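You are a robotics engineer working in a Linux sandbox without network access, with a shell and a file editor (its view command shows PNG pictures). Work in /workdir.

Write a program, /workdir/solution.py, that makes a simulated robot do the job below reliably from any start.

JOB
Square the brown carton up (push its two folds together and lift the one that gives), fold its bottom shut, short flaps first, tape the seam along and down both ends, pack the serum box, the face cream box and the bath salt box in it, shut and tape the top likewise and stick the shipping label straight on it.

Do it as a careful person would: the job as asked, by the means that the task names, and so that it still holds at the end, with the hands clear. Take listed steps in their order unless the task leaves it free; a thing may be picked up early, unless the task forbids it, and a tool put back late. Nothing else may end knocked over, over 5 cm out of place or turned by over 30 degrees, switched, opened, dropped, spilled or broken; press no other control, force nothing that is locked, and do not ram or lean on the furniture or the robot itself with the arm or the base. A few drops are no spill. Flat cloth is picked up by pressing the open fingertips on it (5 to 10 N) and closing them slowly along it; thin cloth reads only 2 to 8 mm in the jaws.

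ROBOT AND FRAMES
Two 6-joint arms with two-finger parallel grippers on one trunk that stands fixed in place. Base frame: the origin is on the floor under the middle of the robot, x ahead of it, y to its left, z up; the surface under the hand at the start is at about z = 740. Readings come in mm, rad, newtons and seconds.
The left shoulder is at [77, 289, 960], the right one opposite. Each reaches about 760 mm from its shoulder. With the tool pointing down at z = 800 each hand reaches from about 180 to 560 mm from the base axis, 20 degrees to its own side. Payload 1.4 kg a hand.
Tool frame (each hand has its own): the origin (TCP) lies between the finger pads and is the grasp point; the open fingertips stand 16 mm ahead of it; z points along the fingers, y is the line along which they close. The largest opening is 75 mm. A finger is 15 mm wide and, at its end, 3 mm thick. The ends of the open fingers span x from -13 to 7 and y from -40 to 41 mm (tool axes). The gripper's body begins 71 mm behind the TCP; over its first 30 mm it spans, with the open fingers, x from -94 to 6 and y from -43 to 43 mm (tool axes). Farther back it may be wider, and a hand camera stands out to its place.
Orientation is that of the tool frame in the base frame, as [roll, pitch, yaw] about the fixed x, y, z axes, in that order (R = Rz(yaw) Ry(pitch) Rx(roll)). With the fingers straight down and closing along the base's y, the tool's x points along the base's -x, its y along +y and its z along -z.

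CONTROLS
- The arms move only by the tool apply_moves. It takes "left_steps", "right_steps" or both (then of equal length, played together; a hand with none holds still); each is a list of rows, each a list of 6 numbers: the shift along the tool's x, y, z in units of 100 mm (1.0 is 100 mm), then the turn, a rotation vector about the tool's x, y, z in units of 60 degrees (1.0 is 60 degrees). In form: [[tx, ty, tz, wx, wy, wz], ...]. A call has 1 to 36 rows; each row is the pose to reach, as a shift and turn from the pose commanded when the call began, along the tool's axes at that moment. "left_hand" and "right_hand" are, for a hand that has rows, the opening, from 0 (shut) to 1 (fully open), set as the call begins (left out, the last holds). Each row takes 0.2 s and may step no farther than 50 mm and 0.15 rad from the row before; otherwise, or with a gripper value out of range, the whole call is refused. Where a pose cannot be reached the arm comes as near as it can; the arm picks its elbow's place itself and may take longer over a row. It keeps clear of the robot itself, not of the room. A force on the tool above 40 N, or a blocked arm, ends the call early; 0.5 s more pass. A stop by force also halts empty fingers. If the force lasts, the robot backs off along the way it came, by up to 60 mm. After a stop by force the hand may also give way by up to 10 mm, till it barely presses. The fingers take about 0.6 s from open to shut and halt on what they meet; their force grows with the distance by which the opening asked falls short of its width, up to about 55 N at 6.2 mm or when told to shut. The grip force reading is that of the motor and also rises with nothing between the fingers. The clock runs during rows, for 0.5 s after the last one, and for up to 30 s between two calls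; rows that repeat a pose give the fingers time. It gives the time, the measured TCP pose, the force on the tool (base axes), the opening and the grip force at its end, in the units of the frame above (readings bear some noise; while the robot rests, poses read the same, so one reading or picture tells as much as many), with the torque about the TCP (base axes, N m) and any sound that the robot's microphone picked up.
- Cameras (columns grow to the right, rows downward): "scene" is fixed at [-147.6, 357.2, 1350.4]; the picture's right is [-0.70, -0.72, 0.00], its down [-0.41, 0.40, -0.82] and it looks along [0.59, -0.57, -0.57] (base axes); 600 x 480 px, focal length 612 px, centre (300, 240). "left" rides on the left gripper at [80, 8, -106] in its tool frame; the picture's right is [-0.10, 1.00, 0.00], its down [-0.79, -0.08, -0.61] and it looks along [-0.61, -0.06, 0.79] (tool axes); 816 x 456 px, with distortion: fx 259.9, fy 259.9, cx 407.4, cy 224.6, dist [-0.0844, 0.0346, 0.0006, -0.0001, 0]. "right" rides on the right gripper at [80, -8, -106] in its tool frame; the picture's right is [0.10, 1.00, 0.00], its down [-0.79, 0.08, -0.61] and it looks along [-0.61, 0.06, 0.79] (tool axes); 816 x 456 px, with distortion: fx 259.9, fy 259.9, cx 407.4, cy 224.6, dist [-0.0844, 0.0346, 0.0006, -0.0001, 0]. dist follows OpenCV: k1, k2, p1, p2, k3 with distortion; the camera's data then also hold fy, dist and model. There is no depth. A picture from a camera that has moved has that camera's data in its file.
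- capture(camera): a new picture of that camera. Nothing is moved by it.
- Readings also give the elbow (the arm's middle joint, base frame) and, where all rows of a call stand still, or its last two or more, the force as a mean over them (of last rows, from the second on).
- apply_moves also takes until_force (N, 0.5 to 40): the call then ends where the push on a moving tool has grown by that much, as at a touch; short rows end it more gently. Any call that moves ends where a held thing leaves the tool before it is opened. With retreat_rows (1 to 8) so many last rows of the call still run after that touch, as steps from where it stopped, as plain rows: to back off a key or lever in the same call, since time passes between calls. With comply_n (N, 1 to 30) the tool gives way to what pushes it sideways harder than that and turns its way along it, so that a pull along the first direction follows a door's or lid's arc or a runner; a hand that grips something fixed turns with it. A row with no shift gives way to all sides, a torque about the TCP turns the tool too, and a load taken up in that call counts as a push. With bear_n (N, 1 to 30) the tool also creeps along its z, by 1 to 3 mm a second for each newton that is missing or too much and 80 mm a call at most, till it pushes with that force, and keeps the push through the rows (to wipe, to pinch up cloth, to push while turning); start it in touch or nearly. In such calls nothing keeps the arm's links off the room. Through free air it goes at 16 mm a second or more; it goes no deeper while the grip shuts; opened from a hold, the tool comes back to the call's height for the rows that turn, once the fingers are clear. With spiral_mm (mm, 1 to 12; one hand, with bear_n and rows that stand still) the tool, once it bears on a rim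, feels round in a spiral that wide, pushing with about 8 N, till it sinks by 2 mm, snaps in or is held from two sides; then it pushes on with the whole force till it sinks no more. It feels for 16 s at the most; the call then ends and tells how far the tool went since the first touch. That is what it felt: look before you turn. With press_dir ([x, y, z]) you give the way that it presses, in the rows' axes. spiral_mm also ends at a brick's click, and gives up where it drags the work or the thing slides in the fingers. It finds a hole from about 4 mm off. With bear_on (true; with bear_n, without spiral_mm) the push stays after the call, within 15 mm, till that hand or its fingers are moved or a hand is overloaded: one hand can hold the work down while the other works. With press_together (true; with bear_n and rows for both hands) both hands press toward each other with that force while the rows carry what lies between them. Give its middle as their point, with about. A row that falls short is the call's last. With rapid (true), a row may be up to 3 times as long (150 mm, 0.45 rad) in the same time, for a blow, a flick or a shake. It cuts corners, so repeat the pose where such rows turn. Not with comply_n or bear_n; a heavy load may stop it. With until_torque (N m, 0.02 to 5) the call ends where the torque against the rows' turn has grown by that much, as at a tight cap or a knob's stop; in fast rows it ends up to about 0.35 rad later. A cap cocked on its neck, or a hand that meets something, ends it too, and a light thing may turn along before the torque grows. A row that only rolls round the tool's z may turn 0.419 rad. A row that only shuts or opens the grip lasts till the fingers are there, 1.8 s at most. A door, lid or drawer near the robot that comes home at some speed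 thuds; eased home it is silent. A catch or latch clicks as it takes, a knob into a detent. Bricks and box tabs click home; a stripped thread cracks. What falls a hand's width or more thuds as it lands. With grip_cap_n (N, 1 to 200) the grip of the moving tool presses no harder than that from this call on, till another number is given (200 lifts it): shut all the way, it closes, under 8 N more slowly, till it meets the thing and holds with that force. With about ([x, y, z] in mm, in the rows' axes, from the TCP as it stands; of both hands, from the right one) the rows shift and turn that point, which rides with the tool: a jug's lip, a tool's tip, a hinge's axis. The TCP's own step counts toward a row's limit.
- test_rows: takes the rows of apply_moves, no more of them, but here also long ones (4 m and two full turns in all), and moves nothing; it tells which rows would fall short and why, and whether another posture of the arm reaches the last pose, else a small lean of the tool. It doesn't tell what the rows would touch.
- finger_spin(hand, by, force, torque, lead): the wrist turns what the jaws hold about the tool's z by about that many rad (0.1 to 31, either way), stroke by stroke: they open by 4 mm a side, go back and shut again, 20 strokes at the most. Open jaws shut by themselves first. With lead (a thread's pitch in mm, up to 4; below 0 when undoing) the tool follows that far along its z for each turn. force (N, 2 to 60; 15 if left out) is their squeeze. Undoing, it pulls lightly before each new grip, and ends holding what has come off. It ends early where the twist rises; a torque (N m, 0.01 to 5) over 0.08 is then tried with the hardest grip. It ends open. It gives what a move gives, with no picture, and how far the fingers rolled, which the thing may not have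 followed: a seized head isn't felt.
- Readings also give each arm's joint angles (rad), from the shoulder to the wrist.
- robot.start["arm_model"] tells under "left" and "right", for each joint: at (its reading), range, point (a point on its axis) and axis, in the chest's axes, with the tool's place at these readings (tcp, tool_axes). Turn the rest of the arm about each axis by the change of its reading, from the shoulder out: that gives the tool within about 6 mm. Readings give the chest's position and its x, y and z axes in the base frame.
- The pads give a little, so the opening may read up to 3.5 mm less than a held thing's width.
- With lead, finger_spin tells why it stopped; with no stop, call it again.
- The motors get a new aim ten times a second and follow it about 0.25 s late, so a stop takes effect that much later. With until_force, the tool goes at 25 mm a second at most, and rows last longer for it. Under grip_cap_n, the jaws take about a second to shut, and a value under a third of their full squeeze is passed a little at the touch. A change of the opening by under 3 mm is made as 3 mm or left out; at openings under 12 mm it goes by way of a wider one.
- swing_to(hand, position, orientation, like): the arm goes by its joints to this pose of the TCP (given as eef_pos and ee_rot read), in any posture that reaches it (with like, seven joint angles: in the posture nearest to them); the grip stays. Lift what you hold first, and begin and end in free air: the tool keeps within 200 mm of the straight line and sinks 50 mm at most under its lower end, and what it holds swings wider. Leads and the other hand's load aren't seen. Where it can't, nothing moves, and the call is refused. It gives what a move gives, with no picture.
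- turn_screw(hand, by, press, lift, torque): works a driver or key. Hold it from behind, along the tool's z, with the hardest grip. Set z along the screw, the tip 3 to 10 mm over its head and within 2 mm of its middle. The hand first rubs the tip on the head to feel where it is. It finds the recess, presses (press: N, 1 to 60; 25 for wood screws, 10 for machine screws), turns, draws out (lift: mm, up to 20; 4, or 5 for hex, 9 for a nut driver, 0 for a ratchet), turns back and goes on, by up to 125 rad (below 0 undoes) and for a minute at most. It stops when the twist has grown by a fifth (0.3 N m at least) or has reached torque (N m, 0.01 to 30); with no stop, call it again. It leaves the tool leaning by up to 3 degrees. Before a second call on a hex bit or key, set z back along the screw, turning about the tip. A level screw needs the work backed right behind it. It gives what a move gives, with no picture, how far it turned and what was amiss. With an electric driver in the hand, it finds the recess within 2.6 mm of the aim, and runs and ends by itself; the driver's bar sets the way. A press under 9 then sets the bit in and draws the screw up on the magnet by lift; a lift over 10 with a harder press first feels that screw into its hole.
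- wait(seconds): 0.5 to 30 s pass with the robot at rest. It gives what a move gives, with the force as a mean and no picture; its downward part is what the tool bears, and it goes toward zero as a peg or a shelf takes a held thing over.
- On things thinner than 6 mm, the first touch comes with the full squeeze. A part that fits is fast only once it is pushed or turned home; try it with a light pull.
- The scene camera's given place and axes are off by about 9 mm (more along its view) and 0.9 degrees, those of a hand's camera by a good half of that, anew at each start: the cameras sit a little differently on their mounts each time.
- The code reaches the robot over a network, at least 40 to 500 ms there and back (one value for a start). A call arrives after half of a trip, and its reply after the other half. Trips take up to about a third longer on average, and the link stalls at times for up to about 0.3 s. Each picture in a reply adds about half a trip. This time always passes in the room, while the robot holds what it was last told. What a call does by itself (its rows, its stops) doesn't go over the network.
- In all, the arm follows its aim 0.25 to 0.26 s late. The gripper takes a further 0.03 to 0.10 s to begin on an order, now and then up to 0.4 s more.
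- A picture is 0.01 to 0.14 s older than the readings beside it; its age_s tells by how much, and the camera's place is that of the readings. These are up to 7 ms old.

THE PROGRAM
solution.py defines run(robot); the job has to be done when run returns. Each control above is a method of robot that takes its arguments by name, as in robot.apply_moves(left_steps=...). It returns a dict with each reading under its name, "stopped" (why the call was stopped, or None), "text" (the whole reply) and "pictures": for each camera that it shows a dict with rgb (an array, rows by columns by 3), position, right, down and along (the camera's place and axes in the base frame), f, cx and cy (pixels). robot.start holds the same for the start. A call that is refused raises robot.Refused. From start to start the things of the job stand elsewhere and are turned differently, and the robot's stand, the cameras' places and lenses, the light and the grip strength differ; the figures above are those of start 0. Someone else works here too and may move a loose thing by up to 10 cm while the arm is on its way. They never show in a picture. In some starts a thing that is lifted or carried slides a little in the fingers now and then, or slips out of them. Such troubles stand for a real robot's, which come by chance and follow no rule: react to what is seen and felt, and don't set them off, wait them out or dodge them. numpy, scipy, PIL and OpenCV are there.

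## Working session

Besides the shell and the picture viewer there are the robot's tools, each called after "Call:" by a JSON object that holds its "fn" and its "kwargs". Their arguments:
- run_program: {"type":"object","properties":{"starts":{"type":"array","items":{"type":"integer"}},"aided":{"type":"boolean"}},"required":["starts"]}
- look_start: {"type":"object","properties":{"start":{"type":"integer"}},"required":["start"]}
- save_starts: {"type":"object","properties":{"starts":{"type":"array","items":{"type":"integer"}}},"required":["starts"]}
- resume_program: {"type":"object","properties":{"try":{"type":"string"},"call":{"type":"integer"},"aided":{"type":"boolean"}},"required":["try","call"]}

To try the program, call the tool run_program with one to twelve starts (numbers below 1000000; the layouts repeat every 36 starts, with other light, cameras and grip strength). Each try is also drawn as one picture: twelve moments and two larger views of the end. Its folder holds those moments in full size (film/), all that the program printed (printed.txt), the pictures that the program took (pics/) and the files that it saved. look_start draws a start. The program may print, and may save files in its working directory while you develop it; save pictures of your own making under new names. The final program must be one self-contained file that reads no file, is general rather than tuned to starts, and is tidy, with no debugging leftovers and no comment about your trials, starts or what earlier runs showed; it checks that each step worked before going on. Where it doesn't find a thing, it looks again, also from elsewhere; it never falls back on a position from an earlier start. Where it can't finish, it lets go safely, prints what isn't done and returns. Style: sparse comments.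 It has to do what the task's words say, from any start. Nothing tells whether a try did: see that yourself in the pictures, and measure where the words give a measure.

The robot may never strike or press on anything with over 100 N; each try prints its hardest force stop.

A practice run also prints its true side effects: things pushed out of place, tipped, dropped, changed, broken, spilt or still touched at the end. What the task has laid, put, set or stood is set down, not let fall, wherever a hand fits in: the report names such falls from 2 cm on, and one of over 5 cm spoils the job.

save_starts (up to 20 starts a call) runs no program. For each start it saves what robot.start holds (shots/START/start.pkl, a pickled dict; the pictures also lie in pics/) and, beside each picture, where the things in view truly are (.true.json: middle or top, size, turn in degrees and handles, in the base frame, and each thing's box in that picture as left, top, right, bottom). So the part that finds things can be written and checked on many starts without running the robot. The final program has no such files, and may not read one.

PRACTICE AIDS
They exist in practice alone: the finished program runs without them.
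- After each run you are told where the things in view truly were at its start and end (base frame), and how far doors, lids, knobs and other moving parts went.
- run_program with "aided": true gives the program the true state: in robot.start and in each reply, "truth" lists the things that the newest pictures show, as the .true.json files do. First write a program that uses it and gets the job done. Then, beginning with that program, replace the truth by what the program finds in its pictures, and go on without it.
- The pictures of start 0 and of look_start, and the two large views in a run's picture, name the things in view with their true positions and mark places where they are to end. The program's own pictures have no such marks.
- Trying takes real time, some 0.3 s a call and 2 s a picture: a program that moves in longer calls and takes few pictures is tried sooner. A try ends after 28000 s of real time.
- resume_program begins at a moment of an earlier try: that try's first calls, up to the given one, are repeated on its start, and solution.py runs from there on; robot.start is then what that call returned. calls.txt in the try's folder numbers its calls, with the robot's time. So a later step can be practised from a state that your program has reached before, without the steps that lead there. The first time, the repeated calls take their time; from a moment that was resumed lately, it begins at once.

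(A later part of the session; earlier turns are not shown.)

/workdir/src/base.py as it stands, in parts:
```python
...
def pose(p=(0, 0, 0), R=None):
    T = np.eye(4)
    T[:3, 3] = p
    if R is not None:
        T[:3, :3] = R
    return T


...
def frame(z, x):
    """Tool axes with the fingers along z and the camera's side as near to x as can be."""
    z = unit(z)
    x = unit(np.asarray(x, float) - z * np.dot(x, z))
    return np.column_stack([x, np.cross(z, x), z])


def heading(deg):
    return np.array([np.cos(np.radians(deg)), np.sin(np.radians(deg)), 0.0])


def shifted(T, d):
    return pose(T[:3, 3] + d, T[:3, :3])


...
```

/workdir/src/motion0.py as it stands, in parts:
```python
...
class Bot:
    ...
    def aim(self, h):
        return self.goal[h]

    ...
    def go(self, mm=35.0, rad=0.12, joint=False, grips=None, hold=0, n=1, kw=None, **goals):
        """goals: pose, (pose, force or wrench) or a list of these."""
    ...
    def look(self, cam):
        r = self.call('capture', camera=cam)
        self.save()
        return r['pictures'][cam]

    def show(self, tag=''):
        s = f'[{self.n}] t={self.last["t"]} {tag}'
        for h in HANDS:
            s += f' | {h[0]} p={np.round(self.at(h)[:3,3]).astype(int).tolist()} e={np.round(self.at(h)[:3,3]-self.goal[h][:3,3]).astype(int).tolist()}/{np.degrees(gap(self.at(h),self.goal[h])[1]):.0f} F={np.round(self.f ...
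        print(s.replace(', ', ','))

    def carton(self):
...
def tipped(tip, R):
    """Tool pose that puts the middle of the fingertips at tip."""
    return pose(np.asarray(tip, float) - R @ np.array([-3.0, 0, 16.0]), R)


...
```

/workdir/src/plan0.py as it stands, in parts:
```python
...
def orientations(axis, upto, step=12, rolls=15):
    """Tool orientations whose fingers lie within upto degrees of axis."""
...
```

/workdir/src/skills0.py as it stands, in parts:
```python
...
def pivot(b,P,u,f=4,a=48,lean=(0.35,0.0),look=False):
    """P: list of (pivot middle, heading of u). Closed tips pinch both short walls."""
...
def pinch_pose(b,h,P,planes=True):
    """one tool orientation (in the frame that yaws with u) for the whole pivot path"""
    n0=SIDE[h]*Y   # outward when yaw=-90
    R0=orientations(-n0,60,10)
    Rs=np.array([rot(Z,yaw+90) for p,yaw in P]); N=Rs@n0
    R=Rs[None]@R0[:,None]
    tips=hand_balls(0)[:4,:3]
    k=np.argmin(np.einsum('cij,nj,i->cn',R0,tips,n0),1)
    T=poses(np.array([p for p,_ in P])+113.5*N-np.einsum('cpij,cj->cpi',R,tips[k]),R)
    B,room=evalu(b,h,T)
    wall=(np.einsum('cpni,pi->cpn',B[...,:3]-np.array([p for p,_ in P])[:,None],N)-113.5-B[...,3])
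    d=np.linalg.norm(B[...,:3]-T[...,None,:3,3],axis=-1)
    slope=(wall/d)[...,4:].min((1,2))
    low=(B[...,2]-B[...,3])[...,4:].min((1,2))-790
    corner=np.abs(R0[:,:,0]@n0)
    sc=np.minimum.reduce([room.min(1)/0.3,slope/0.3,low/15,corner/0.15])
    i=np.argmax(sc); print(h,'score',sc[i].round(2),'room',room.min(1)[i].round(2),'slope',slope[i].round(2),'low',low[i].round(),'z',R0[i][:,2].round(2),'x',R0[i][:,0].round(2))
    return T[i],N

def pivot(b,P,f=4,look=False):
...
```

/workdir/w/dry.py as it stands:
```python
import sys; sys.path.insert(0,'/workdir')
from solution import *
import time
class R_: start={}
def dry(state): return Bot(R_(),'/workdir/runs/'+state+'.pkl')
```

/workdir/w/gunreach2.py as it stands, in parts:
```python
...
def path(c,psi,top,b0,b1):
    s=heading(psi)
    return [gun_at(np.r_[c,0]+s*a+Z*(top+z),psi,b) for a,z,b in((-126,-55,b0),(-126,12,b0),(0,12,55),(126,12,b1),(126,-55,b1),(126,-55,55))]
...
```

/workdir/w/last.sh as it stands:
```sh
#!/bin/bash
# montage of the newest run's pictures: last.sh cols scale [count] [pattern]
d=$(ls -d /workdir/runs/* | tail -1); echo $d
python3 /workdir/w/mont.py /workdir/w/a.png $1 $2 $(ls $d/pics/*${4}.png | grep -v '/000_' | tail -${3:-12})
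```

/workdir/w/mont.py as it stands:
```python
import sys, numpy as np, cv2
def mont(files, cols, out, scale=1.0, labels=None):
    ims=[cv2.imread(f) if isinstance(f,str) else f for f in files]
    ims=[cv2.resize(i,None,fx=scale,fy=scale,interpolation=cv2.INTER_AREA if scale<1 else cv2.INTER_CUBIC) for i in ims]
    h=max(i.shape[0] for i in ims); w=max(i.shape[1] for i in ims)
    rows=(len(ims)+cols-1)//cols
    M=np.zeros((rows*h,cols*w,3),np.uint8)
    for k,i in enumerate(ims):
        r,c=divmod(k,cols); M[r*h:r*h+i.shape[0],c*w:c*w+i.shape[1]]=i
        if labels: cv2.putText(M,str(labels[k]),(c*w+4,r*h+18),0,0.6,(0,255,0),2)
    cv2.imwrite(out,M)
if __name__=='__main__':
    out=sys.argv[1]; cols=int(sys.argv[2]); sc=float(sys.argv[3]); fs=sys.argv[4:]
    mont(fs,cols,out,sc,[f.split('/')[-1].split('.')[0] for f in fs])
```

View /workdir/w/a.png

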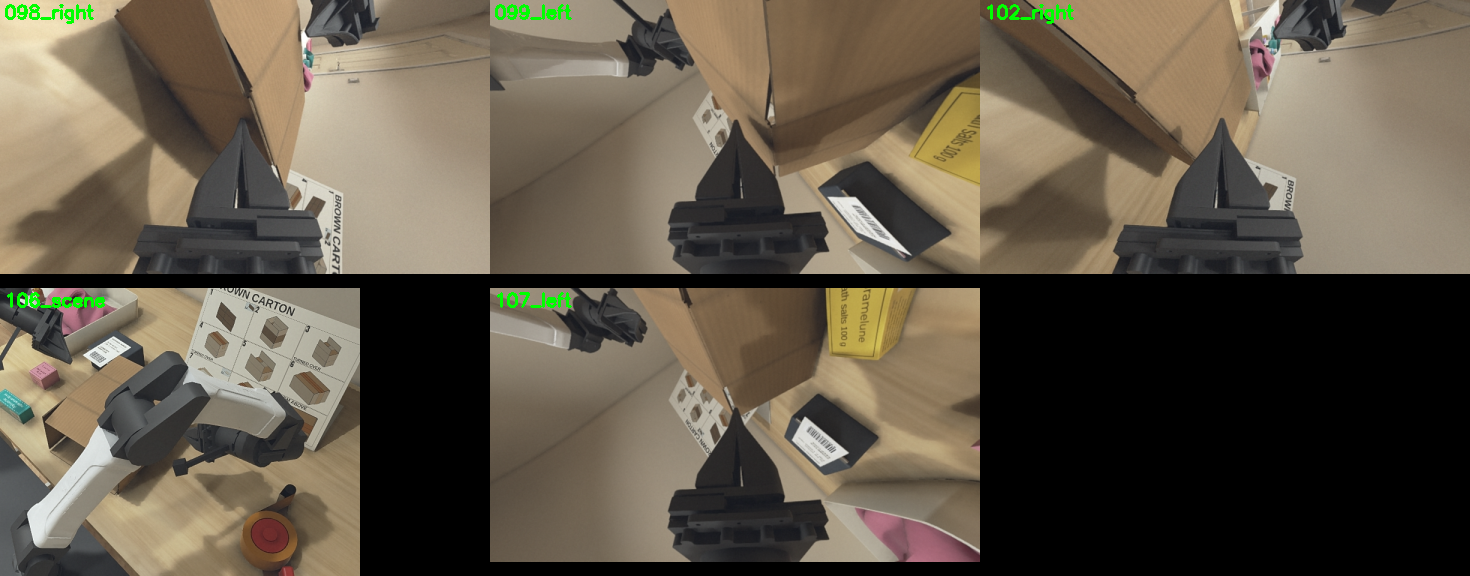

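```bash
cd /workdir; cat > solution.py <<'E'
import sys; sys.path.insert(0,'/workdir/src')
from skills0 import *
def run(robot):
    b=Bot(robot,'/workdir/runs/026_start19/state66.pkl')
    T={h:b.goal[h] for h in HANDS}; W=dict(b.load); v=heading(14)
    b.look('left'); b.carton()
    for d in (8,16,24,32,44):
        b.go(mm=4,**{h:(shifted(T[h],d*Z+0.5*d*v),W[h]) for h in HANDS}); b.show(str(d)); b.look('left'); b.carton()
E
```

```text
(no output)
```

Call:
{"fn": "resume_program", "kwargs": {"try": "026_start19", "call": 66, "aided": true}}

```text
start 19: the program ran to its end; ended at 131 s after 11 calls; force stops 0; side effects: carton right is still touched; picture: runs/027_start19/film.png
truly, at the start (base frame, mm): brown carton middle [385.0, -148.0, 742.0], turned -75.0 degrees; serum box middle [257.0, 189.0, 759.0], turned 96.0 degrees; brown carton inside top [342.0, -159.0, 818.0], turned -75.0 degrees; face cream box middle [382.0, 232.0, 760.0], turned -85.0 degrees; bath salt box middle [360.0, 64.0, 756.0], turned 33.0 degrees; shipping label middle [539.0, 130.0, 815.0], turned -88.0 degrees; brown carton left bottom flap middle [294.0, -136.0, 748.0], turned to 0.0 degrees (shut 90.0, open 0.0); brown carton front bottom flap middle [299.0, -171.0, 742.0], turned to 0.0 degrees (shut 90.0, open 0.0); brown carton left wall middle [375.0, -114.0, 748.0], turned to 2.0 degrees (shut 90.0, open 0.0); brown carton left top flap middle [457.0, -91.0, 748.0], turned to 0.0 degrees (shut 90.0, open 0.0); brown carton back bottom flap middle [339.0, -316.0, 751.0], turned to 0.0 degrees (shut 90.0, open 0.0); brown carton front top flap middle [470.0, -124.0, 742.0], turned to 0.0 degrees (shut 90.0, open 0.0); brown carton back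 wall middle [424.0, -292.0, 751.0], turned to 178.0 degrees (shut 90.0, open 0.0); brown carton right bottom flap middle [352.0, -348.0, 744.0], turned to -0.0 degrees (shut 90.0, open 0.0); brown carton back top flap middle [510.0, -269.0, 751.0], turned to 0.0 degrees (shut 90.0, open 0.0); red tape gun middle [435.0, -466.0, 769.0], turned 4.0 degrees
truly, at the end (base frame, mm): brown carton middle [390.0, -75.0, 742.0], turned -79.0 degrees; serum box middle [257.0, 189.0, 759.0], turned 96.0 degrees; face cream box middle [382.0, 232.0, 760.0], turned -85.0 degrees; bath salt box middle [360.0, 70.0, 756.0], turned 27.0 degrees; shipping label middle [539.0, 130.0, 815.0], turned -88.0 degrees; brown carton right wall middle [415.0, -207.0, 815.0], turned to 73.1 degrees (shut 90.0, open 0.0); brown carton back wall middle [398.0, -118.0, 889.0], turned to 106.9 degrees (shut 90.0, open 0.0); brown carton right bottom flap middle [331.0, -223.0, 814.0], turned to -1.4 degrees (shut 90.0, open 0.0); brown carton back bottom flap middle [311.0, -135.0, 881.0], turned to 12.4 degrees (shut 90.0, open 0.0); brown carton left wall middle [373.0, 13.0, 816.0], turned to 73.1 degrees (shut 90.0, open 0.0); brown carton right top flap middle [498.0, -190.0, 815.0], turned to -0.0 degrees (shut 90.0, open 0.0); brown carton left bottom flap middle [289.0, -3.0, 816.0], turned to -0.0 degrees (shut 90.0, open 0.0); brown carton back top flap middle [485.0, -101.0, 889.0], turned to -0.4 degrees (shut 90.0, open 0.0); brown carton left top flap middle [456.0, 28.0, 816.0], turned to 1.3 degrees (shut 90.0, open 0.0); brown carton front bottom flap middle [302.0, -92.0, 743.0], turned to 1.1 degrees (shut 90.0, open 0.0); brown carton front top flap middle [477.0, -59.0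, 742.0], turned to 0.6 degrees (shut 90.0, open 0.0)
truly, parts that move: brown carton left bottom flap turns from 90 (shut) to 0 (open) degrees: 0 at the start, 0 to 0 on the way, -0 at the end; brown carton front bottom flap turns from 90 (shut) to 0 (open) degrees: 0 at the start, 0 to 1.2 on the way, 1.1 at the end; brown carton left wall turns from 90 (shut) to 0 (open) degrees: 2 at the start, 2 to 91.9 on the way, 73.1 at the end; brown carton left top flap turns from 90 (shut) to 0 (open) degrees: 0 at the start, 0 to 1.3 on the way, 1.3 at the end; brown carton back bottom flap turns from 90 (shut) to 0 (open) degrees: 0 at the start, 0 to 14.9 on the way, 12.4 at the end; brown carton front top flap turns from 90 (shut) to 0 (open) degrees: 0 at the start, 0 to 0.6 on the way, 0.6 at the end; brown carton back wall turns from 90 (shut) to 0 (open) degrees: 178 at the start, 88.1 to 178 on the way, 106.9 at the end; brown carton right bottom flap turns from 90 (shut) to 0 (open) degrees: -0 at the start, -5.8 to -0 on the way, -1.4 at the end
     carton [404.0, -128.0, 742.0] yaw -76.0 tilt 0 bbf=15 btf=-0 bw=94 fbf=1 lbf=-0 ltf=1 lw=86 rbf=-0 rtf=-0 rw=86 gun [402.0, -561.0, 769.0] yaw 45.0 tilt 0 
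[68] t=121.9 8 | l p=[342,-48,876] e=[7,-30,41]/10 F=[-2,1,-2] W=[-1,2,1] o=0.0 | r p=[391,-251,836] e=[-10,18,6]/5 F=[-1,-1,-3] W=[0,1,1] o=0.0
     carton [396.0, -111.0, 771.0] yaw -78.0 tilt 15 bbf=13 btf=-0 bw=128 fbf=1 lbf=-0 ltf=1 lw=52 rbf=-6 rtf=-0 rw=52 gun [402.0, -561.0, 769.0] yaw 45.0 tilt 0 
[70] t=123.9 16 | l p=[344,-46,883] e=[5,-29,41]/10 F=[-1,1,-2] W=[-1,0,0] o=0.0 | r p=[394,-250,845] e=[-10,18,7]/5 F=[2,-3,-4] W=[0,1,1] o=0.0
     carton [397.0, -106.0, 770.0] yaw -78.0 tilt 15 bbf=13 btf=-0 bw=128 fbf=1 lbf=-0 ltf=1 lw=52 rbf=-6 rtf=-0 rw=52 gun [402.0, -561.0, 769.0] yaw 45.0 tilt 0 
[72] t=126.0 24 | l p=[348,-45,892] e=[5,-29,41]/10 F=[-1,1,-3] W=[-1,1,1] o=0.0 | r p=[398,-248,851] e=[-10,19,5]/5 F=[0,-2,-2] W=[0,1,1] o=0.0
     carton [398.0, -102.0, 771.0] yaw -77.0 tilt 15 bbf=13 btf=-0 bw=128 fbf=1 lbf=-0 ltf=1 lw=52 rbf=-6 rtf=-0 rw=52 gun [402.0, -561.0, 769.0] yaw 45.0 tilt 0 
[74] t=127.9 32 | l p=[351,-43,896] e=[4,-28,37]/9 F=[1,0,-5] W=[-1,1,1] o=0.0 | r p=[403,-247,859] e=[-9,19,5]/5 F=[-1,-1,-2] W=[0,1,1] o=0.0
     carton [398.0, -98.0, 771.0] yaw -77.0 tilt 15 bbf=13 btf=-0 bw=127 fbf=1 lbf=-0 ltf=1 lw=53 rbf=-5 rtf=-0 rw=53 
[76] t=130.1 44 | l p=[356,-42,910] e=[3,-29,40]/10 F=[-1,0,-3] W=[0,1,0] o=0.0 | r p=[410,-242,875] e=[-8,22,9]/6 F=[-1,-2,-2] W=[0,0,0] o=0.0
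     carton [390.0, -75.0, 742.0] yaw -79.0 tilt 0 bbf=12 btf=-0 bw=107 fbf=1 lbf=-0 ltf=1 lw=73 rbf=-1 rtf=-0 rw=73
```

```bash
cd /workdir; w/last.sh 3 0.6 10
```

```text
/workdir/runs/027_start19
```

View /workdir/w/a.png

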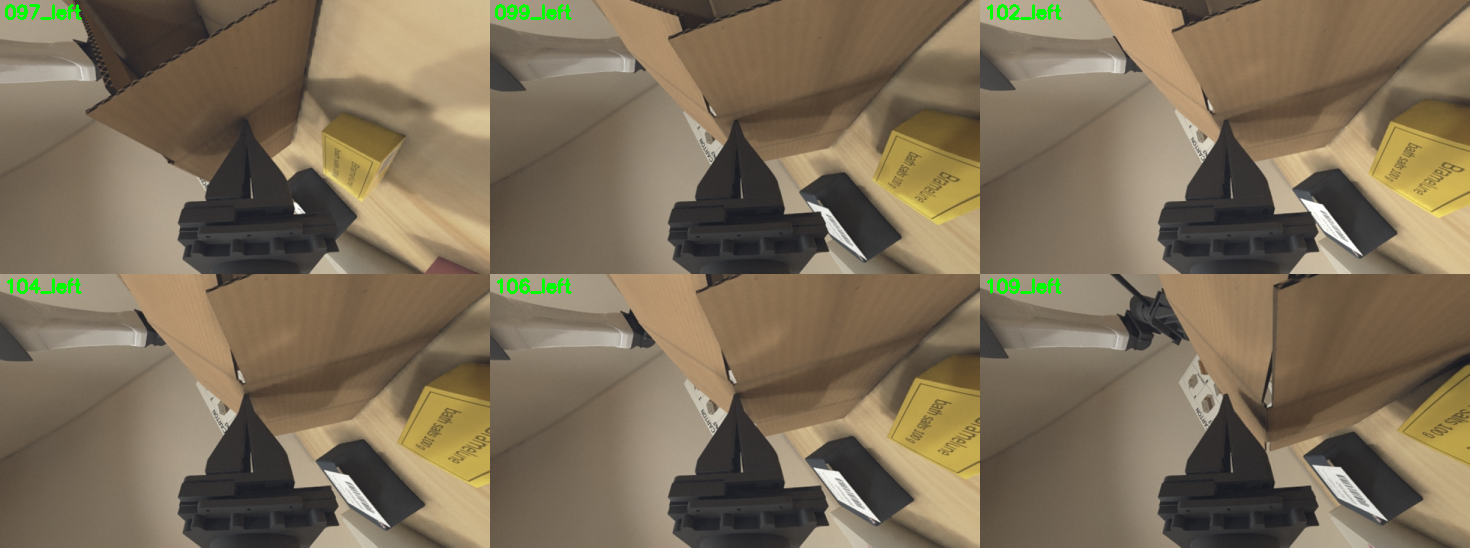

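```bash
cd /workdir; python3 - <<'E'
import re
s=open('src/skills0.py').read()
s=s.replace("    R0=orientations(-n0,60,10)\n","""    R0=np.array([frame(-n0*np.cos(a)-w*np.sin(a),w*c) for a in np.radians([8,15,22,30,38,46]) for w in [np.cos(e)*Z-np.sin(e)*X for e in np.radians(np.arange(-30,100,10))] for c in (1,-1)])
""").replace("corner/0.15])","corner/0.1])")
open('src/skills0.py','w').write(s)
E
cat > solution.py <<'E'
import sys; sys.path.insert(0,'/workdir/src')
from skills0 import *
v=heading(14); c=np.array([406,-133,818.])
p=c-45*v; q=np.array([400,-110,0.])
P=[(p,-76),(p+50*Z+10*v,-80),(q+(740+195)*Z,-88),(q+(740+171-3)*Z,-85)]
def run(robot):
    b=Bot(robot,'/workdir/runs/021_start19/state63.pkl')
    pivot(b,P,6,look=True); b.look('scene'); b.carton(); b.look('left')
E
python3 - <<'E'
exec(open('/workdir/w/dry.py').read())
b=dry('021_start19/state63')
for h in HANDS: pinch_pose(b,h,P)
E
```

```text
left score -0.01 room 0.09 slope 0.09 low -0.0 z [ 0.38 -0.87 -0.32] x [ 0.66  0.5  -0.56]
right score 0.21 room 0.31 slope 0.07 low 3.0 z [ 0.    0.69 -0.72] x [0.   0.72 0.69]
```

Call:
{"fn": "resume_program", "kwargs": {"try": "021_start19", "call": 63, "aided": true}}

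```text
start 19: the program ran to its end; ended at 133 s after 12 calls; force stops 0; side effects: none; picture: runs/028_start19/film.png
truly, at the start (base frame, mm): brown carton middle [385.0, -148.0, 742.0], turned -75.0 degrees; serum box middle [257.0, 189.0, 759.0], turned 96.0 degrees; brown carton inside top [342.0, -159.0, 818.0], turned -75.0 degrees; face cream box middle [382.0, 232.0, 760.0], turned -85.0 degrees; bath salt box middle [360.0, 64.0, 756.0], turned 33.0 degrees; shipping label middle [539.0, 130.0, 815.0], turned -88.0 degrees; brown carton left bottom flap middle [294.0, -136.0, 748.0], turned to 0.0 degrees (shut 90.0, open 0.0); brown carton front bottom flap middle [299.0, -171.0, 742.0], turned to 0.0 degrees (shut 90.0, open 0.0); brown carton left wall middle [375.0, -114.0, 748.0], turned to 2.0 degrees (shut 90.0, open 0.0); brown carton left top flap middle [457.0, -91.0, 748.0], turned to 0.0 degrees (shut 90.0, open 0.0); brown carton back bottom flap middle [339.0, -316.0, 751.0], turned to 0.0 degrees (shut 90.0, open 0.0); brown carton front top flap middle [470.0, -124.0, 742.0], turned to 0.0 degrees (shut 90.0, open 0.0); brown carton back wall middle [424.0, -292.0, 751.0], turned to 178.0 degrees (shut 90.0, open 0.0); brown carton right bottom flap middle [352.0, -348.0, 744.0], turned to -0.0 degrees (shut 90.0, open 0.0); brown carton back top flap middle [510.0, -269.0, 751.0], turned to 0.0 degrees (shut 90.0, open 0.0); red tape gun middle [435.0, -466.0, 769.0], turned 4.0 degrees
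truly, at the end (base frame, mm): brown carton middle [374.0, -102.0, 866.0], turned -58.0 degrees; serum box middle [257.0, 189.0, 759.0], turned 96.0 degrees; face cream box middle [382.0, 232.0, 760.0], turned -85.0 degrees; bath salt box middle [358.0, 67.0, 756.0], turned 27.0 degrees; shipping label middle [539.0, 130.0, 815.0], turned -88.0 degrees; brown carton left bottom flap middle [390.0, 10.0, 951.0], turned to -0.0 degrees (shut 90.0, open 0.0); brown carton left wall middle [390.0, 10.0, 866.0], turned to 70.0 degrees (shut 90.0, open 0.0); brown carton right bottom flap middle [509.0, -180.0, 951.0], turned to -2.0 degrees (shut 90.0, open 0.0); brown carton left top flap middle [390.0, 10.0, 782.0], turned to 1.0 degrees (shut 90.0, open 0.0); brown carton right wall middle [508.0, -179.0, 866.0], turned to 70.0 degrees (shut 90.0, open 0.0); brown carton front bottom flap middle [375.0, -101.0, 955.0], turned to 1.2 degrees (shut 90.0, open 0.0); brown carton right top flap middle [508.0, -179.0, 782.0], turned to -0.0 degrees (shut 90.0, open 0.0); brown carton back bottom flap middle [516.0, -72.0, 954.0], turned to 13.3 degrees (shut 90.0, open 0.0); brown carton back wall middle [524.0, -67.0, 866.0], turned to 110.0 degrees (shut 90.0, open 0.0); brown carton front top flap middle [375.0, -101.0, 778.0], turned to 1.4 degrees (shut 90.0, open 0.0); brown carton back top flap middle [524.0, -67.0, 778.0], turned to 0.0 degrees (shut 90.0, open 0.0)
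truly, parts that move: brown carton left bottom flap turns from 90 (shut) to 0 (open) degrees: 0 at the start, 0 to 0 on the way, -0 at the end; brown carton front bottom flap turns from 90 (shut) to 0 (open) degrees: 0 at the start, 0 to 1.2 on the way, 1.2 at the end; brown carton left wall turns from 90 (shut) to 0 (open) degrees: 2 at the start, 2 to 91.9 on the way, 70 at the end; brown carton left top flap turns from 90 (shut) to 0 (open) degrees: 0 at the start, 0 to 1.5 on the way, 1 at the end; brown carton back bottom flap turns from 90 (shut) to 0 (open) degrees: 0 at the start, 0 to 14.9 on the way, 13.3 at the end; brown carton front top flap turns from 90 (shut) to 0 (open) degrees: 0 at the start, 0 to 2.5 on the way, 1.4 at the end; brown carton back wall turns from 90 (shut) to 0 (open) degrees: 178 at the start, 88.1 to 178 on the way, 110 at the end; brown carton right bottom flap turns from 90 (shut) to 0 (open) degrees: -0 at the start, -4.8 to -0 on the way, -2 at the end
left score -0.01 room 0.09 slope 0.09 low -0.0 z [ 0.38 -0.87 -0.32] x [ 0.66  0.5  -0.56]
right score 0.21 room 0.31 slope 0.07 low 3.0 z [ 0.    0.69 -0.72] x [0.   0.72 0.69]
[65] t=119.2 near | l p=[327,-12,824] e=[0,-2,2]/1 F=[1,1,2] W=[0,-1,-1] o=0.0 | r p=[396,-277,822] e=[-2,0,-3]/1 F=[6,-3,-4] W=[0,-1,1] o=0.0
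[66] t=121.5 squeezed | l p=[328,-22,823] e=[-2,-4,1]/1 F=[-1,6,2] W=[2,-5,0] o=0.0 | r p=[393,-267,824] e=[-2,2,-1]/1 F=[4,-7,-2] W=[-1,4,0] o=0.0
[67] t=123.3 mid | l p=[345,-27,882] e=[-3,-13,10]/4 F=[-1,1,-3] W=[-1,-1,1] o=0.0 | r p=[388,-264,876] e=[-8,5,2]/3 F=[5,-4,-3] W=[0,3,0] o=0.0
     carton [382.0, -117.0, 776.0] yaw -76.0 tilt 12 bbf=15 btf=-0 bw=115 fbf=1 lbf=-0 ltf=1 lw=65 rbf=-4 rtf=-0 rw=65 
[70] t=127.0 up | l p=[386,5,946] e=[-8,-14,8]/4 F=[-1,0,-4] W=[0,0,1] o=0.0 | r p=[401,-230,944] e=[-6,9,3]/3 F=[2,-2,-1] W=[1,2,0] o=0.0
     carton [340.0, -102.0, 859.0] yaw -57.0 tilt 68 bbf=14 bw=119 fbf=1 ftf=1 lbf=-0 ltf=2 lw=61 rbf=-4 rtf=-0 rw=61 
[72] t=129.6 down | l p=[382,0,933] e=[-5,-20,22]/6 F=[1,1,3] W=[1,-1,-1] o=0.0 | r p=[409,-226,922] e=[-4,13,7]/3 F=[-4,0,0] W=[0,1,0] o=0.0
     carton [374.0, -102.0, 866.0] yaw -58.0 tilt 90 bbf=13 bw=110 fbf=1 ftf=1 lbf=-0 ltf=1 lw=70 rbf=-2 rtf=-0 rw=70
```

```bash
cd /workdir; w/last.sh 3 0.6 10
```

```text
/workdir/runs/028_start19
```

View /workdir/w/a.png

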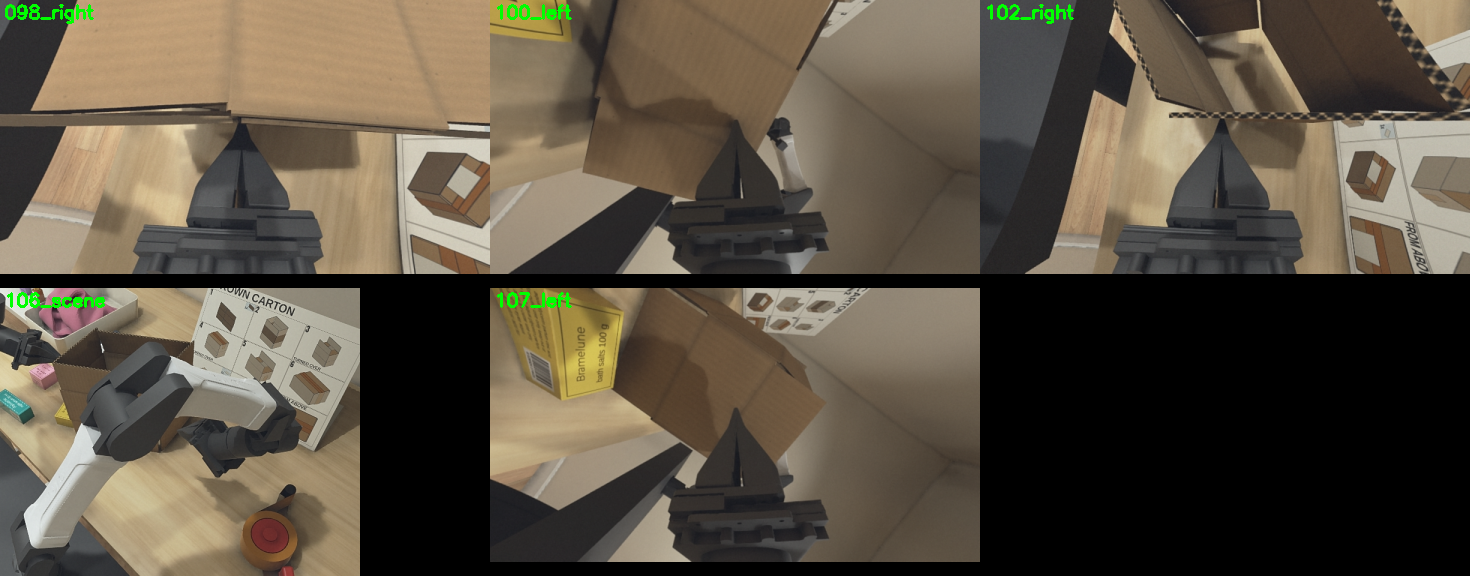

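```bash
cd /workdir; cat > solution.py <<'E'
import sys; sys.path.insert(0,'/workdir/src')
from skills0 import *
def run(robot):
    b=Bot(robot,'/workdir/runs/021_start19/state63.pkl')
    # right tip holds the front bottom flap (lying on the table) down; left tip slides on the same flap
    F=pose([406,-133,740],rot(Z,-76)); u=F[:3,0]; v=F[:3,1]
    b.go(right=shifted(b.aim('right'),60*Z))
    Rr=frame(-Z+0.75*v-0.45*u,-v); pr=put(F,[85,-115,3.5])
    b.go(joint=True,grips={'left':0,'right':0},right=shifted(tipped(pr,Rr),-70*v+50*Z),left=tipped(put(F,[-60,-190,60]),frame(-Z+0.6*v,-v)))
    b.go(right=[shifted(tipped(pr,Rr),6*Z),(tipped(pr,Rr),-18*Z)],n=3)
    for name,R in (('tip',frame(-Z+0.6*v,-v)),('shell',frame(-Z+0.6*v+0.55*u,-v))):
        p=put(F,[-85,-112,3.5])
        b.go(left=[tipped(p+15*Z,R),tipped(p,R),(tipped(p,R),-8*Z)],n=3,hold=2); b.show(name)
        for d in (15,30,50,70): b.go(left=(tipped(p+d*u,R),-8*Z),mm=8); b.show(str(d))
        b.go(left=(tipped(p,R),-8*Z),mm=10); b.show('back')
        b.go(left=tipped(p+15*Z,R),n=3)
    b.look('left'); b.carton()
E
```

```text
(no output)
```

Call:
{"fn": "resume_program", "kwargs": {"try": "021_start19", "call": 63, "aided": true}}

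```text
start 19: the program ran to its end; ended at 135 s after 18 calls; force stops 0; side effects: carton right bottom is still touched; picture: runs/029_start19/film.png
truly, at the start (base frame, mm): brown carton middle [385.0, -148.0, 742.0], turned -75.0 degrees; serum box middle [257.0, 189.0, 759.0], turned 96.0 degrees; brown carton inside top [342.0, -159.0, 818.0], turned -75.0 degrees; face cream box middle [382.0, 232.0, 760.0], turned -85.0 degrees; bath salt box middle [360.0, 64.0, 756.0], turned 33.0 degrees; shipping label middle [539.0, 130.0, 815.0], turned -88.0 degrees; brown carton left bottom flap middle [294.0, -136.0, 748.0], turned to 0.0 degrees (shut 90.0, open 0.0); brown carton front bottom flap middle [299.0, -171.0, 742.0], turned to 0.0 degrees (shut 90.0, open 0.0); brown carton left wall middle [375.0, -114.0, 748.0], turned to 2.0 degrees (shut 90.0, open 0.0); brown carton left top flap middle [457.0, -91.0, 748.0], turned to 0.0 degrees (shut 90.0, open 0.0); brown carton back bottom flap middle [339.0, -316.0, 751.0], turned to 0.0 degrees (shut 90.0, open 0.0); brown carton front top flap middle [470.0, -124.0, 742.0], turned to 0.0 degrees (shut 90.0, open 0.0); brown carton back wall middle [424.0, -292.0, 751.0], turned to 178.0 degrees (shut 90.0, open 0.0); brown carton right bottom flap middle [352.0, -348.0, 744.0], turned to -0.0 degrees (shut 90.0, open 0.0); brown carton back top flap middle [510.0, -269.0, 751.0], turned to 0.0 degrees (shut 90.0, open 0.0); red tape gun middle [435.0, -466.0, 769.0], turned 4.0 degrees
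truly, at the end (base frame, mm): brown carton middle [414.0, -96.0, 745.0], turned -70.0 degrees; serum box middle [257.0, 189.0, 759.0], turned 96.0 degrees; brown carton inside top [368.0, -112.0, 819.0], turned -70.0 degrees; shipping label middle [539.0, 130.0, 815.0], turned -88.0 degrees; brown carton right bottom flap middle [373.0, -242.0, 815.0], turned to 0.2 degrees (shut 90.0, open 0.0); brown carton left bottom flap middle [297.0, -33.0, 816.0], turned to 1.4 degrees (shut 90.0, open 0.0); brown carton front bottom flap middle [331.0, -126.0, 742.0], turned to 3.4 degrees (shut 90.0, open 0.0); brown carton back bottom flap middle [332.0, -151.0, 881.0], turned to 14.8 degrees (shut 90.0, open 0.0); brown carton right wall middle [452.0, -214.0, 820.0], turned to 80.8 degrees (shut 90.0, open 0.0); brown carton left wall middle [376.0, -3.0, 821.0], turned to 80.8 degrees (shut 90.0, open 0.0); brown carton back wall middle [414.0, -121.0, 896.0], turned to 99.2 degrees (shut 90.0, open 0.0); brown carton right top flap middle [532.0, -185.0, 825.0], turned to -0.0 degrees (shut 90.0, open 0.0); brown carton front top flap middle [498.0, -66.0, 750.0], turned to 0.6 degrees (shut 90.0, open 0.0); brown carton back top flap middle [498.0, -91.0, 902.0], turned to -0.5 degrees (shut 90.0, open 0.0); brown carton left top flap middle [456.0, 25.0, 826.0], turned to 1.3 degrees (shut 90.0, open 0.0); red tape gun middle [402.0, -561.0, 769.0], turned 45.0 degrees
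truly, parts that move: brown carton left bottom flap turns from 90 (shut) to 0 (open) degrees: 0 at the start, 0 to 1.4 on the way, 1.4 at the end; brown carton front bottom flap turns from 90 (shut) to 0 (open) degrees: 0 at the start, 0 to 3.4 on the way, 3.4 at the end; brown carton left wall turns from 90 (shut) to 0 (open) degrees: 2 at the start, 2 to 91.9 on the way, 80.8 at the end; brown carton left top flap turns from 90 (shut) to 0 (open) degrees: 0 at the start, 0 to 1.3 on the way, 1.3 at the end; brown carton back bottom flap turns from 90 (shut) to 0 (open) degrees: 0 at the start, 0 to 14.9 on the way, 14.8 at the end; brown carton front top flap turns from 90 (shut) to 0 (open) degrees: 0 at the start, 0 to 0.6 on the way, 0.6 at the end; brown carton back wall turns from 90 (shut) to 0 (open) degrees: 178 at the start, 88.1 to 178 on the way, 99.2 at the end; brown carton right bottom flap turns from 90 (shut) to 0 (open) degrees: -0 at the start, -1.6 to 0.2 on the way, 0.2 at the end
s the arm can: row 1 (row 1: the arm would meet the robot's body; short by 7.0 mm and 0.017 rad)"]
[72] t=125.4 back | l p=[215,-120,809] e=[0,0,0]/0 F=[0,4,0] W=[-1,0,3] o=0.0 | r p=[320,-260,778] e=[-1,1,0]/0 F=[-1,-2,7] W=[-3,-3,5] o=0.0
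   # 73 None ["left hand out of reach, approached as far as the arm can: row 1 (row 1: the arm would meet the robot's body; short by 18.0 mm and 0.017 rad)"]
   # 74 None ["left hand out of reach, approached as far as the arm can: row 1 (row 1: the arm would meet the robot's body; short by 16.0 mm and 0.087 rad)"]
[74] t=127.5 shell | l p=[215,-120,809] e=[0,0,0]/0 F=[-1,4,0] W=[0,0,3] o=0.0 | r p=[319,-260,777] e=[-1,1,0]/0 F=[-2,-3,7] W=[-3,-3,6] o=0.0
   # 75 None ["left hand out of reach, approached as far as the arm can: row 1 (row 1: the arm would meet the robot's body; short by 11.0 mm and 0.035 rad)"]
[75] t=128.5 15 | l p=[215,-120,809] e=[0,0,0]/0 F=[-2,4,-1] W=[0,0,3] o=0.0 | r p=[319,-259,777] e=[-1,1,0]/0 F=[-1,-4,6] W=[-3,-4,6] o=0.0
   # 76 None ["left hand out of reach, approached as far as the arm can: row 1 (row 1: the arm would meet the robot's body; short by 11.0 mm and 0.035 rad)"]
[76] t=129.6 30 | l p=[215,-120,809] e=[0,0,0]/0 F=[-2,3,0] W=[0,0,3] o=0.0 | r p=[319,-259,777] e=[-1,1,0]/0 F=[-1,-3,7] W=[-3,-4,6] o=0.0
   # 77 None ["left hand out of reach, approached as far as the arm can: row 1 (row 1: the arm would meet the robot's body; short by 11.0 mm and 0.035 rad)"]
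[77] t=130.7 50 | l p=[215,-120,809] e=[0,0,0]/0 F=[-1,4,0] W=[0,0,3] o=0.0 | r p=[319,-259,777] e=[-1,1,0]/0 F=[-2,-2,8] W=[-3,-4,6] o=0.0
   # 78 None ["left hand out of reach, approached as far as the arm can: row 1 (row 1: the arm would meet the robot's body; short by 10.0 mm and 0.017 rad)"]
[78] t=131.8 70 | l p=[215,-120,809] e=[0,0,0]/0 F=[0,3,0] W=[0,0,3] o=0.0 | r p=[319,-259,777] e=[-1,1,0]/0 F=[-2,-3,7] W=[-3,-4,6] o=0.0
   # 79 None ["left hand out of reach, approached as far as the arm can: row 1 (row 1: the arm would meet the robot's body; short by 6.0 mm and 0.052 rad)"]
[79] t=132.8 back | l p=[216,-121,810] e=[0,0,0]/0 F=[0,4,0] W=[0,0,3] o=0.0 | r p=[319,-259,777] e=[-1,1,0]/0 F=[-2,-2,7] W=[-3,-4,6] o=0.0
   # 80 None ["left hand out of reach, approached as far as the arm can: row 1 (row 1: the arm would meet the robot's body; short by 17.0 mm and 0.087 rad)"]
     carton [414.0, -96.0, 745.0] yaw -70.0 tilt 3 bbf=15 btf=-0 bw=99 fbf=3 lbf=1 lw=81 rbf=0 rtf=-0 rw=81 gun [402.0, -561.0, 769.0] yaw 45.0 tilt 0
```

```bash
cd /workdir; head -c 1500 runs/012_start19/printed.txt; cat runs/012_start19/solution.py; grep -h "robot's body" runs/029_start19/printed.txt | head -3; head -12 runs/029_start19/printed.txt | cut -c1-260
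```

```text
[21] t=34.8 down | l p=[354,-45,753] e=[-1,2,0]/1 F=[1,1,6] W=[0,-2,-5] o=0.0 | r p=[458,-441,760] e=[-2,-2,2]/0 F=[0,1,1] W=[0,0,0] o=0.0
[22] t=36.5 touch | l p=[354,-45,753] e=[-1,2,0]/1 F=[0,0,6] W=[1,-1,-5] o=0.0 | r p=[449,-413,756] e=[-4,3,-2]/1 F=[1,-6,0] W=[-1,4,1] o=0.0
[23] t=37.7 (8,10) | l p=[353,-47,755] e=[-1,-2,1]/1 F=[0,7,7] W=[2,-8,-5] o=0.0 | r p=[447,-412,766] e=[-3,1,0]/1 F=[8,-11,-2] W=[-2,7,1] o=0.0
[24] t=39.0 (10,20) | l p=[353,-48,755] e=[0,-2,2]/1 F=[-3,9,6] W=[3,-9,-5] o=0.0 | r p=[447,-410,775] e=[-2,3,0]/1 F=[0,-8,-3] W=[-3,9,1] o=0.0
[25] t=40.2 (15,20) | l p=[353,-49,755] e=[-1,-3,2]/1 F=[-1,11,6] W=[4,-13,-5] o=0.0 | r p=[447,-408,778] e=[-2,5,2]/1 F=[3,-14,0] W=[-4,13,0] o=0.0
[26] t=41.4 (20,20) | l p=[354,-50,756] e=[0,-4,3]/1 F=[-6,19,6] W=[5,-18,-5] o=0.0 | r p=[447,-406,782] e=[-2,6,6]/1 F=[6,-19,-2] W=[-5,18,-1] o=0.0
[27] t=42.7 (24,20) | l p=[354,-51,757] e=[0,-6,4]/2 F=[-3,19,6] W=[6,-22,-4] o=0.0 | r p=[446,-402,787] e=[-3,11,11]/2 F=[7,-21,2] W=[-6,21,-3] o=0.0
     carton [389.0, -160.0, 742.0] yaw -76.0 tilt 0 bbf=-0 btf=-0 bw=166 fbf=0 lbf=-0 ltf=-0 lw=14 rbf=-0 rtf=-0 rw=14 
import sys; sys.path.insert(0,'/workdir/src')
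from motion0 import *
def run(robot):
    b=Bot(robot,'/workdir/runs/009_start19/state20.pkl')
    F=pose([380,-130,740],rot(Z,-75)); u=F[:3,0]; v=F[:3,1]
    a=np.radians(32); c=np.radians(0)
    RL=frame(-Z*np.cos(a)+u*np.sin(a),-v); RR=frame(-Z*np.cos(c)-u*np.sin(c),-v)
    R0=frame(-Z*np.cos(.2)+u*np.sin(.2),-v)
    L=lambda a,z,R=RL:tipped(put(F,[a,0,z]),R)
    R=lambda a,z:tipped(put(F,[a,0,z]),RR)
    b.go(left=[L(-122,20,R0),L(-122,2,R0),L(-75,2,R0),L(-80,4),(L(-78,0),-4*Z)],right=[R(320,40),R(320,2)],mm=20,hold=1); b.show('down')
    b.go(left=(L(-78,0),-4*Z),right=(R(295,2),-5*u),n=4); b.show('touch')
    def here(h): return pose(b.at(h)[:3,3],b.aim(h)[:3,:3])
    l,r=here('left'),here('right')
    for f,z in((8,10),(10,20),(15,20),(20,20),(24,20)):
        b.go(left=(l,f*u-5*Z),right=(shifted(r,z*Z),-f*u+(.5+f*z/370)*Z*(z>0)),n=2); b.show((f,z))
        if np.linalg.norm(b.at('left')[:3,3]-b.at('right')[:3,3])<350: break
    b.look('left'); b.look('scene'); b.carton()
   # 65 None ["left hand out of reach, approached as far as the arm can: row 8 (row 8: the arm would meet the robot's body; short by 7.0 mm and 0.017 rad)"]
   # 66 None ["right hand out of reach, approached as far as the arm can: row 6 (row 6: the arm would meet the robot's body; short by 18.0 mm and 0.035 rad)"]
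   # 67 None ["left hand out of reach, approached as far as the arm can: row 1 (row 1: the arm would meet the robot's body; short by 20.0 mm and 0.0 rad)"]
   ! out of reach right 1 -0.073 [-0.75  0.68  0.82  1.58  1.43 -1.59]
   # 65 None ["left hand out of reach, approached as far as the arm can: row 8 (row 8: the arm would meet the robot's body; short by 7.0 mm and 0.017 rad)"]
   # 66 None ["right hand out of reach, approached as far as the arm can: row 6 (row 6: the arm would meet the robot's body; short by 18.0 mm and 0.035 rad)"]
   # 67 None ["left hand out of reach, approached as far as the arm can: row 1 (row 1: the arm would meet the robot's body; short by 20.0 mm and 0.0 rad)"]
[67] t=119.5 tip | l p=[203,-118,816] e=[0,0,0]/0 F=[-1,-3,1] W=[-1,0,3] o=0.0 | r p=[320,-260,778] e=[0,0,0]/0 F=[-3,-2,7] W=[-3,-3,5] o=0.0
   # 68 None ["left hand out of reach, approached as far as the arm can: row 2 (row 2: the arm would meet the robot's body; short by 17.0 mm and 0.017 rad)"]
[68] t=120.7 15 | l p=[209,-118,813] e=[0,0,0]/0 F=[0,-2,1] W=[-1,0,3] o=0.0 | r p=[320,-260,778] e=[0,0,0]/0 F=[-1,-2,7] W=[-3,-3,5] o=0.0
   # 69 None ["left hand out of reach, approached as far as the arm can: row 2 (row 2: the arm would meet the robot's body; short by 20.0 mm and 0.017 rad)"]
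[69] t=122.0 30 | l p=[211,-116,811] e=[0,0,0]/0 F=[-2,3,2] W=[-1,0,1] o=0.0 | r p=[320,-260,778] e=[0,0,0]/0 F=[-2,-2,7] W=[-3,-3,5] o=0.0
   # 70 None ["left hand out of reach, approached as far as the arm can: row 2 (row 2: the arm would meet the robot's body; short by 18.0 mm and 0.017 rad)"]
[70] t=123.2 50 | l p=[216,-121,810] e=[0,0,0]/0 F=[0,-1,0] W=[-1,0,1] o=0.0 | r p=[320,-260,778] e=[0,0,0]/0 F=[-2,-2,7] W=[-3,-3,5] o=0.0
   # 71 None ["left hand out of reach, approached as far as the arm can: row 1 (row 1: the arm would meet the robot's body; short by 4.0 mm and 0.017 rad)"]
```

```bash
cd /workdir; cat > solution.py <<'E'
import sys; sys.path.insert(0,'/workdir/src')
from skills0 import *
def run(robot):
    b=Bot(robot,'/workdir/runs/009_start19/state20.pkl')
    F=pose([380,-130,740],rot(Z,-75)); u=F[:3,0]; v=F[:3,1]
    Rr=frame(-Z,-v); pr=put(F,[215,0,12])
    b.go(right=[tipped(pr+40*Z,Rr),tipped(pr,Rr),(tipped(pr,Rr),-22*Z)],left=tipped(put(F,[-80,0,50]),frame(-Z,-v)),n=3)
    for name,R in (('flat',frame(-Z,-v)),('tilt y',frame(-Z+0.55*v,-v)),('tilt x',frame(-Z+0.55*u,-v))):
        p=put(F,[-80,-20,8])
        b.go(left=[tipped(p+15*Z,R),tipped(p,R),(tipped(p,R),-8*Z)],n=3,hold=2); b.show(name)
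        for d in (20,45,70): b.go(left=(tipped(p+d*u,R),-8*Z),mm=8); b.show(str(d))
        b.go(left=(tipped(p,R),-8*Z),mm=10); b.show('back')
        b.go(left=tipped(p+15*Z,R),n=3)
    b.look('left'); b.carton()
E
```

```text
(no output)
```

Call:
{"fn": "resume_program", "kwargs": {"try": "009_start19", "call": 20, "aided": true}}

```text
start 19: the program ran to its end; ended at 72 s after 20 calls; force stops 0; side effects: carton back is still touched; picture: runs/030_start19/film.png
truly, at the start (base frame, mm): brown carton middle [385.0, -148.0, 742.0], turned -75.0 degrees; serum box middle [257.0, 189.0, 759.0], turned 96.0 degrees; brown carton inside top [342.0, -159.0, 818.0], turned -75.0 degrees; face cream box middle [382.0, 232.0, 760.0], turned -85.0 degrees; bath salt box middle [360.0, 64.0, 756.0], turned 33.0 degrees; shipping label middle [539.0, 130.0, 815.0], turned -88.0 degrees; brown carton left bottom flap middle [294.0, -136.0, 748.0], turned to 0.0 degrees (shut 90.0, open 0.0); brown carton front bottom flap middle [299.0, -171.0, 742.0], turned to 0.0 degrees (shut 90.0, open 0.0); brown carton left wall middle [375.0, -114.0, 748.0], turned to 2.0 degrees (shut 90.0, open 0.0); brown carton left top flap middle [457.0, -91.0, 748.0], turned to 0.0 degrees (shut 90.0, open 0.0); brown carton back bottom flap middle [339.0, -316.0, 751.0], turned to 0.0 degrees (shut 90.0, open 0.0); brown carton front top flap middle [470.0, -124.0, 742.0], turned to 0.0 degrees (shut 90.0, open 0.0); brown carton back wall middle [424.0, -292.0, 751.0], turned to 178.0 degrees (shut 90.0, open 0.0); brown carton right bottom flap middle [352.0, -348.0, 744.0], turned to -0.0 degrees (shut 90.0, open 0.0); brown carton back top flap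 middle [510.0, -269.0, 751.0], turned to 0.0 degrees (shut 90.0, open 0.0); red tape gun middle [435.0, -466.0, 769.0], turned 4.0 degrees
truly, at the end (base frame, mm): brown carton middle [382.0, -131.0, 746.0], turned -76.0 degrees; serum box middle [257.0, 189.0, 759.0], turned 96.0 degrees; brown carton inside top [340.0, -144.0, 822.0], turned -76.0 degrees; face cream box middle [382.0, 232.0, 760.0], turned -85.0 degrees; bath salt box middle [360.0, 64.0, 756.0], turned 33.0 degrees; shipping label middle [539.0, 130.0, 815.0], turned -88.0 degrees; brown carton right wall middle [426.0, -311.0, 742.0], turned to 2.0 degrees (shut 90.0, open 0.0); brown carton left wall middle [374.0, -97.0, 753.0], turned to 2.0 degrees (shut 90.0, open 0.0); brown carton back wall middle [418.0, -277.0, 749.0], turned to 178.0 degrees (shut 90.0, open 0.0); brown carton left bottom flap middle [292.0, -117.0, 753.0], turned to 0.0 degrees (shut 90.0, open 0.0); brown carton right bottom flap middle [343.0, -331.0, 742.0], turned to 0.0 degrees (shut 90.0, open 0.0); brown carton back bottom flap middle [331.0, -298.0, 749.0], turned to 0.0 degrees (shut 90.0, open 0.0); brown carton back top flap middle [504.0, -256.0, 749.0], turned to 0.0 degrees (shut 90.0, open 0.0); brown carton front bottom flap middle [296.0, -152.0, 746.0], turned to 0.0 degrees (shut 90.0, open 0.0); brown carton left top flap middle [457.0, -78.0, 753.0], turned to 0.0 degrees (shut 90.0, open 0.0); brown carton front top flap middle [469.0, -111.0, 746.0], turned to 0.0 degrees (shut 90.0, open 0.0)
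truly, parts that move: brown carton left bottom flap turns from 90 (shut) to 0 (open) degrees: 0 at the start, 0 to 0 on the way, 0 at the end; brown carton front bottom flap turns from 90 (shut) to 0 (open) degrees: 0 at the start, 0 to 0 on the way, 0 at the end; brown carton left wall turns from 90 (shut) to 0 (open) degrees: 2 at the start, 2 to 2 on the way, 2 at the end; brown carton left top flap turns from 90 (shut) to 0 (open) degrees: 0 at the start, 0 to 0 on the way, 0 at the end; brown carton back bottom flap turns from 90 (shut) to 0 (open) degrees: 0 at the start, 0 to 0 on the way, 0 at the end; brown carton front top flap turns from 90 (shut) to 0 (open) degrees: 0 at the start, 0 to 0 on the way, 0 at the end; brown carton back wall turns from 90 (shut) to 0 (open) degrees: 178 at the start, 178 to 178 on the way, 178 at the end; brown carton right bottom flap turns from 90 (shut) to 0 (open) degrees: -0 at the start, -0 to -0 on the way, 0 at the end
[22] t=37.7 flat | l p=[337,-59,769] e=[0,0,5]/1 F=[2,0,12] W=[0,0,-10] o=0.0 | r p=[428,-338,761] e=[-4,0,-7]/0 F=[3,-1,21] W=[0,0,-18] o=0.0
[23] t=39.1 20 | l p=[338,-60,770] e=[-4,18,6]/4 F=[-5,9,11] W=[0,-3,-11] o=0.0 | r p=[428,-338,761] e=[-4,0,-7]/0 F=[2,0,21] W=[0,0,-18] o=0.0
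[24] t=40.9 45 | l p=[337,-63,770] e=[-11,39,6]/9 F=[-5,12,12] W=[0,-5,-12] o=0.0 | r p=[429,-338,761] e=[-4,0,-7]/0 F=[2,0,20] W=[0,0,-18] o=0.0
   ! out of reach left 3 -0.033 [0.88 1.43 0.33 1.37 1.57 1.19]
[25] t=42.6 70 | l p=[338,-65,769] e=[-17,61,5]/14 F=[-3,10,13] W=[0,-7,-11] o=0.0 | r p=[429,-338,761] e=[-4,0,-7]/0 F=[3,-2,20] W=[0,0,-18] o=0.0
[26] t=45.0 back | l p=[339,-57,769] e=[2,1,5]/1 F=[3,-4,10] W=[-1,-1,-10] o=0.0 | r p=[428,-338,761] e=[-4,0,-7]/0 F=[2,-1,21] W=[0,0,-18] o=0.0
[28] t=49.9 tilt y | l p=[328,-61,769] e=[-2,0,8]/0 F=[-2,2,14] W=[1,-1,-12] o=0.0 | r p=[429,-339,762] e=[-4,0,-6]/0 F=[2,-1,22] W=[0,0,-19] o=0.0
[29] t=51.4 20 | l p=[328,-63,767] e=[-7,17,6]/5 F=[-4,7,13] W=[2,-3,-13] o=0.0 | r p=[428,-339,762] e=[-5,0,-6]/0 F=[0,-1,22] W=[0,0,-19] o=0.0
[30] t=53.0 45 | l p=[328,-66,766] e=[-13,38,5]/10 F=[-4,9,13] W=[2,-4,-14] o=0.0 | r p=[428,-339,762] e=[-5,0,-6]/0 F=[0,0,21] W=[0,0,-19] o=0.0
[31] t=54.6 70 | l p=[329,-68,765] e=[-19,60,4]/15 F=[-4,12,13] W=[2,-6,-14] o=0.0 | r p=[428,-339,763] e=[-5,0,-5]/1 F=[1,-1,22] W=[0,0,-19] o=0.0
[32] t=56.9 back | l p=[330,-60,767] e=[0,0,7]/1 F=[1,-5,10] W=[0,-1,-11] o=0.0 | r p=[428,-339,762] e=[-5,0,-6]/1 F=[-1,-1,20] W=[0,0,-19] o=0.0
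[34] t=62.0 tilt x | l p=[334,-50,767] e=[-1,1,5]/0 F=[0,2,12] W=[0,-2,-11] o=0.0 | r p=[427,-339,760] e=[-5,-1,-8]/1 F=[1,0,21] W=[0,1,-18] o=0.0
[35] t=63.5 20 | l p=[334,-53,761] e=[-6,18,-1]/4 F=[-4,9,16] W=[1,-6,-14] o=0.0 | r p=[428,-339,765] e=[-4,-1,-3]/1 F=[1,-1,23] W=[0,0,-20] o=0.0
[36] t=65.3 45 | l p=[334,-56,761] e=[-13,39,-1]/9 F=[-5,16,21] W=[1,-12,-20] o=0.0 | r p=[428,-339,764] e=[-5,-1,-4]/1 F=[1,0,22] W=[0,0,-20] o=0.0
[37] t=67.0 70 | l p=[334,-58,761] e=[-19,61,-1]/14 F=[-4,18,24] W=[1,-16,-24] o=0.0 | r p=[429,-340,764] e=[-4,-1,-4]/1 F=[1,-2,21] W=[0,0,-20] o=0.0
[38] t=69.4 back | l p=[335,-51,766] e=[0,0,4]/0 F=[1,-1,8] W=[0,-2,-10] o=0.0 | r p=[429,-340,762] e=[-4,-2,-6]/1 F=[2,-2,20] W=[0,1,-19] o=0.0
     carton [382.0, -131.0, 746.0] yaw -76.0 tilt 2 bbf=0 btf=0 bw=178 fbf=0 ftf=0 lbf=0 ltf=0 lw=2 rbf=0 gun [433.0, -577.0, 769.0] yaw 4.0 tilt 0
```

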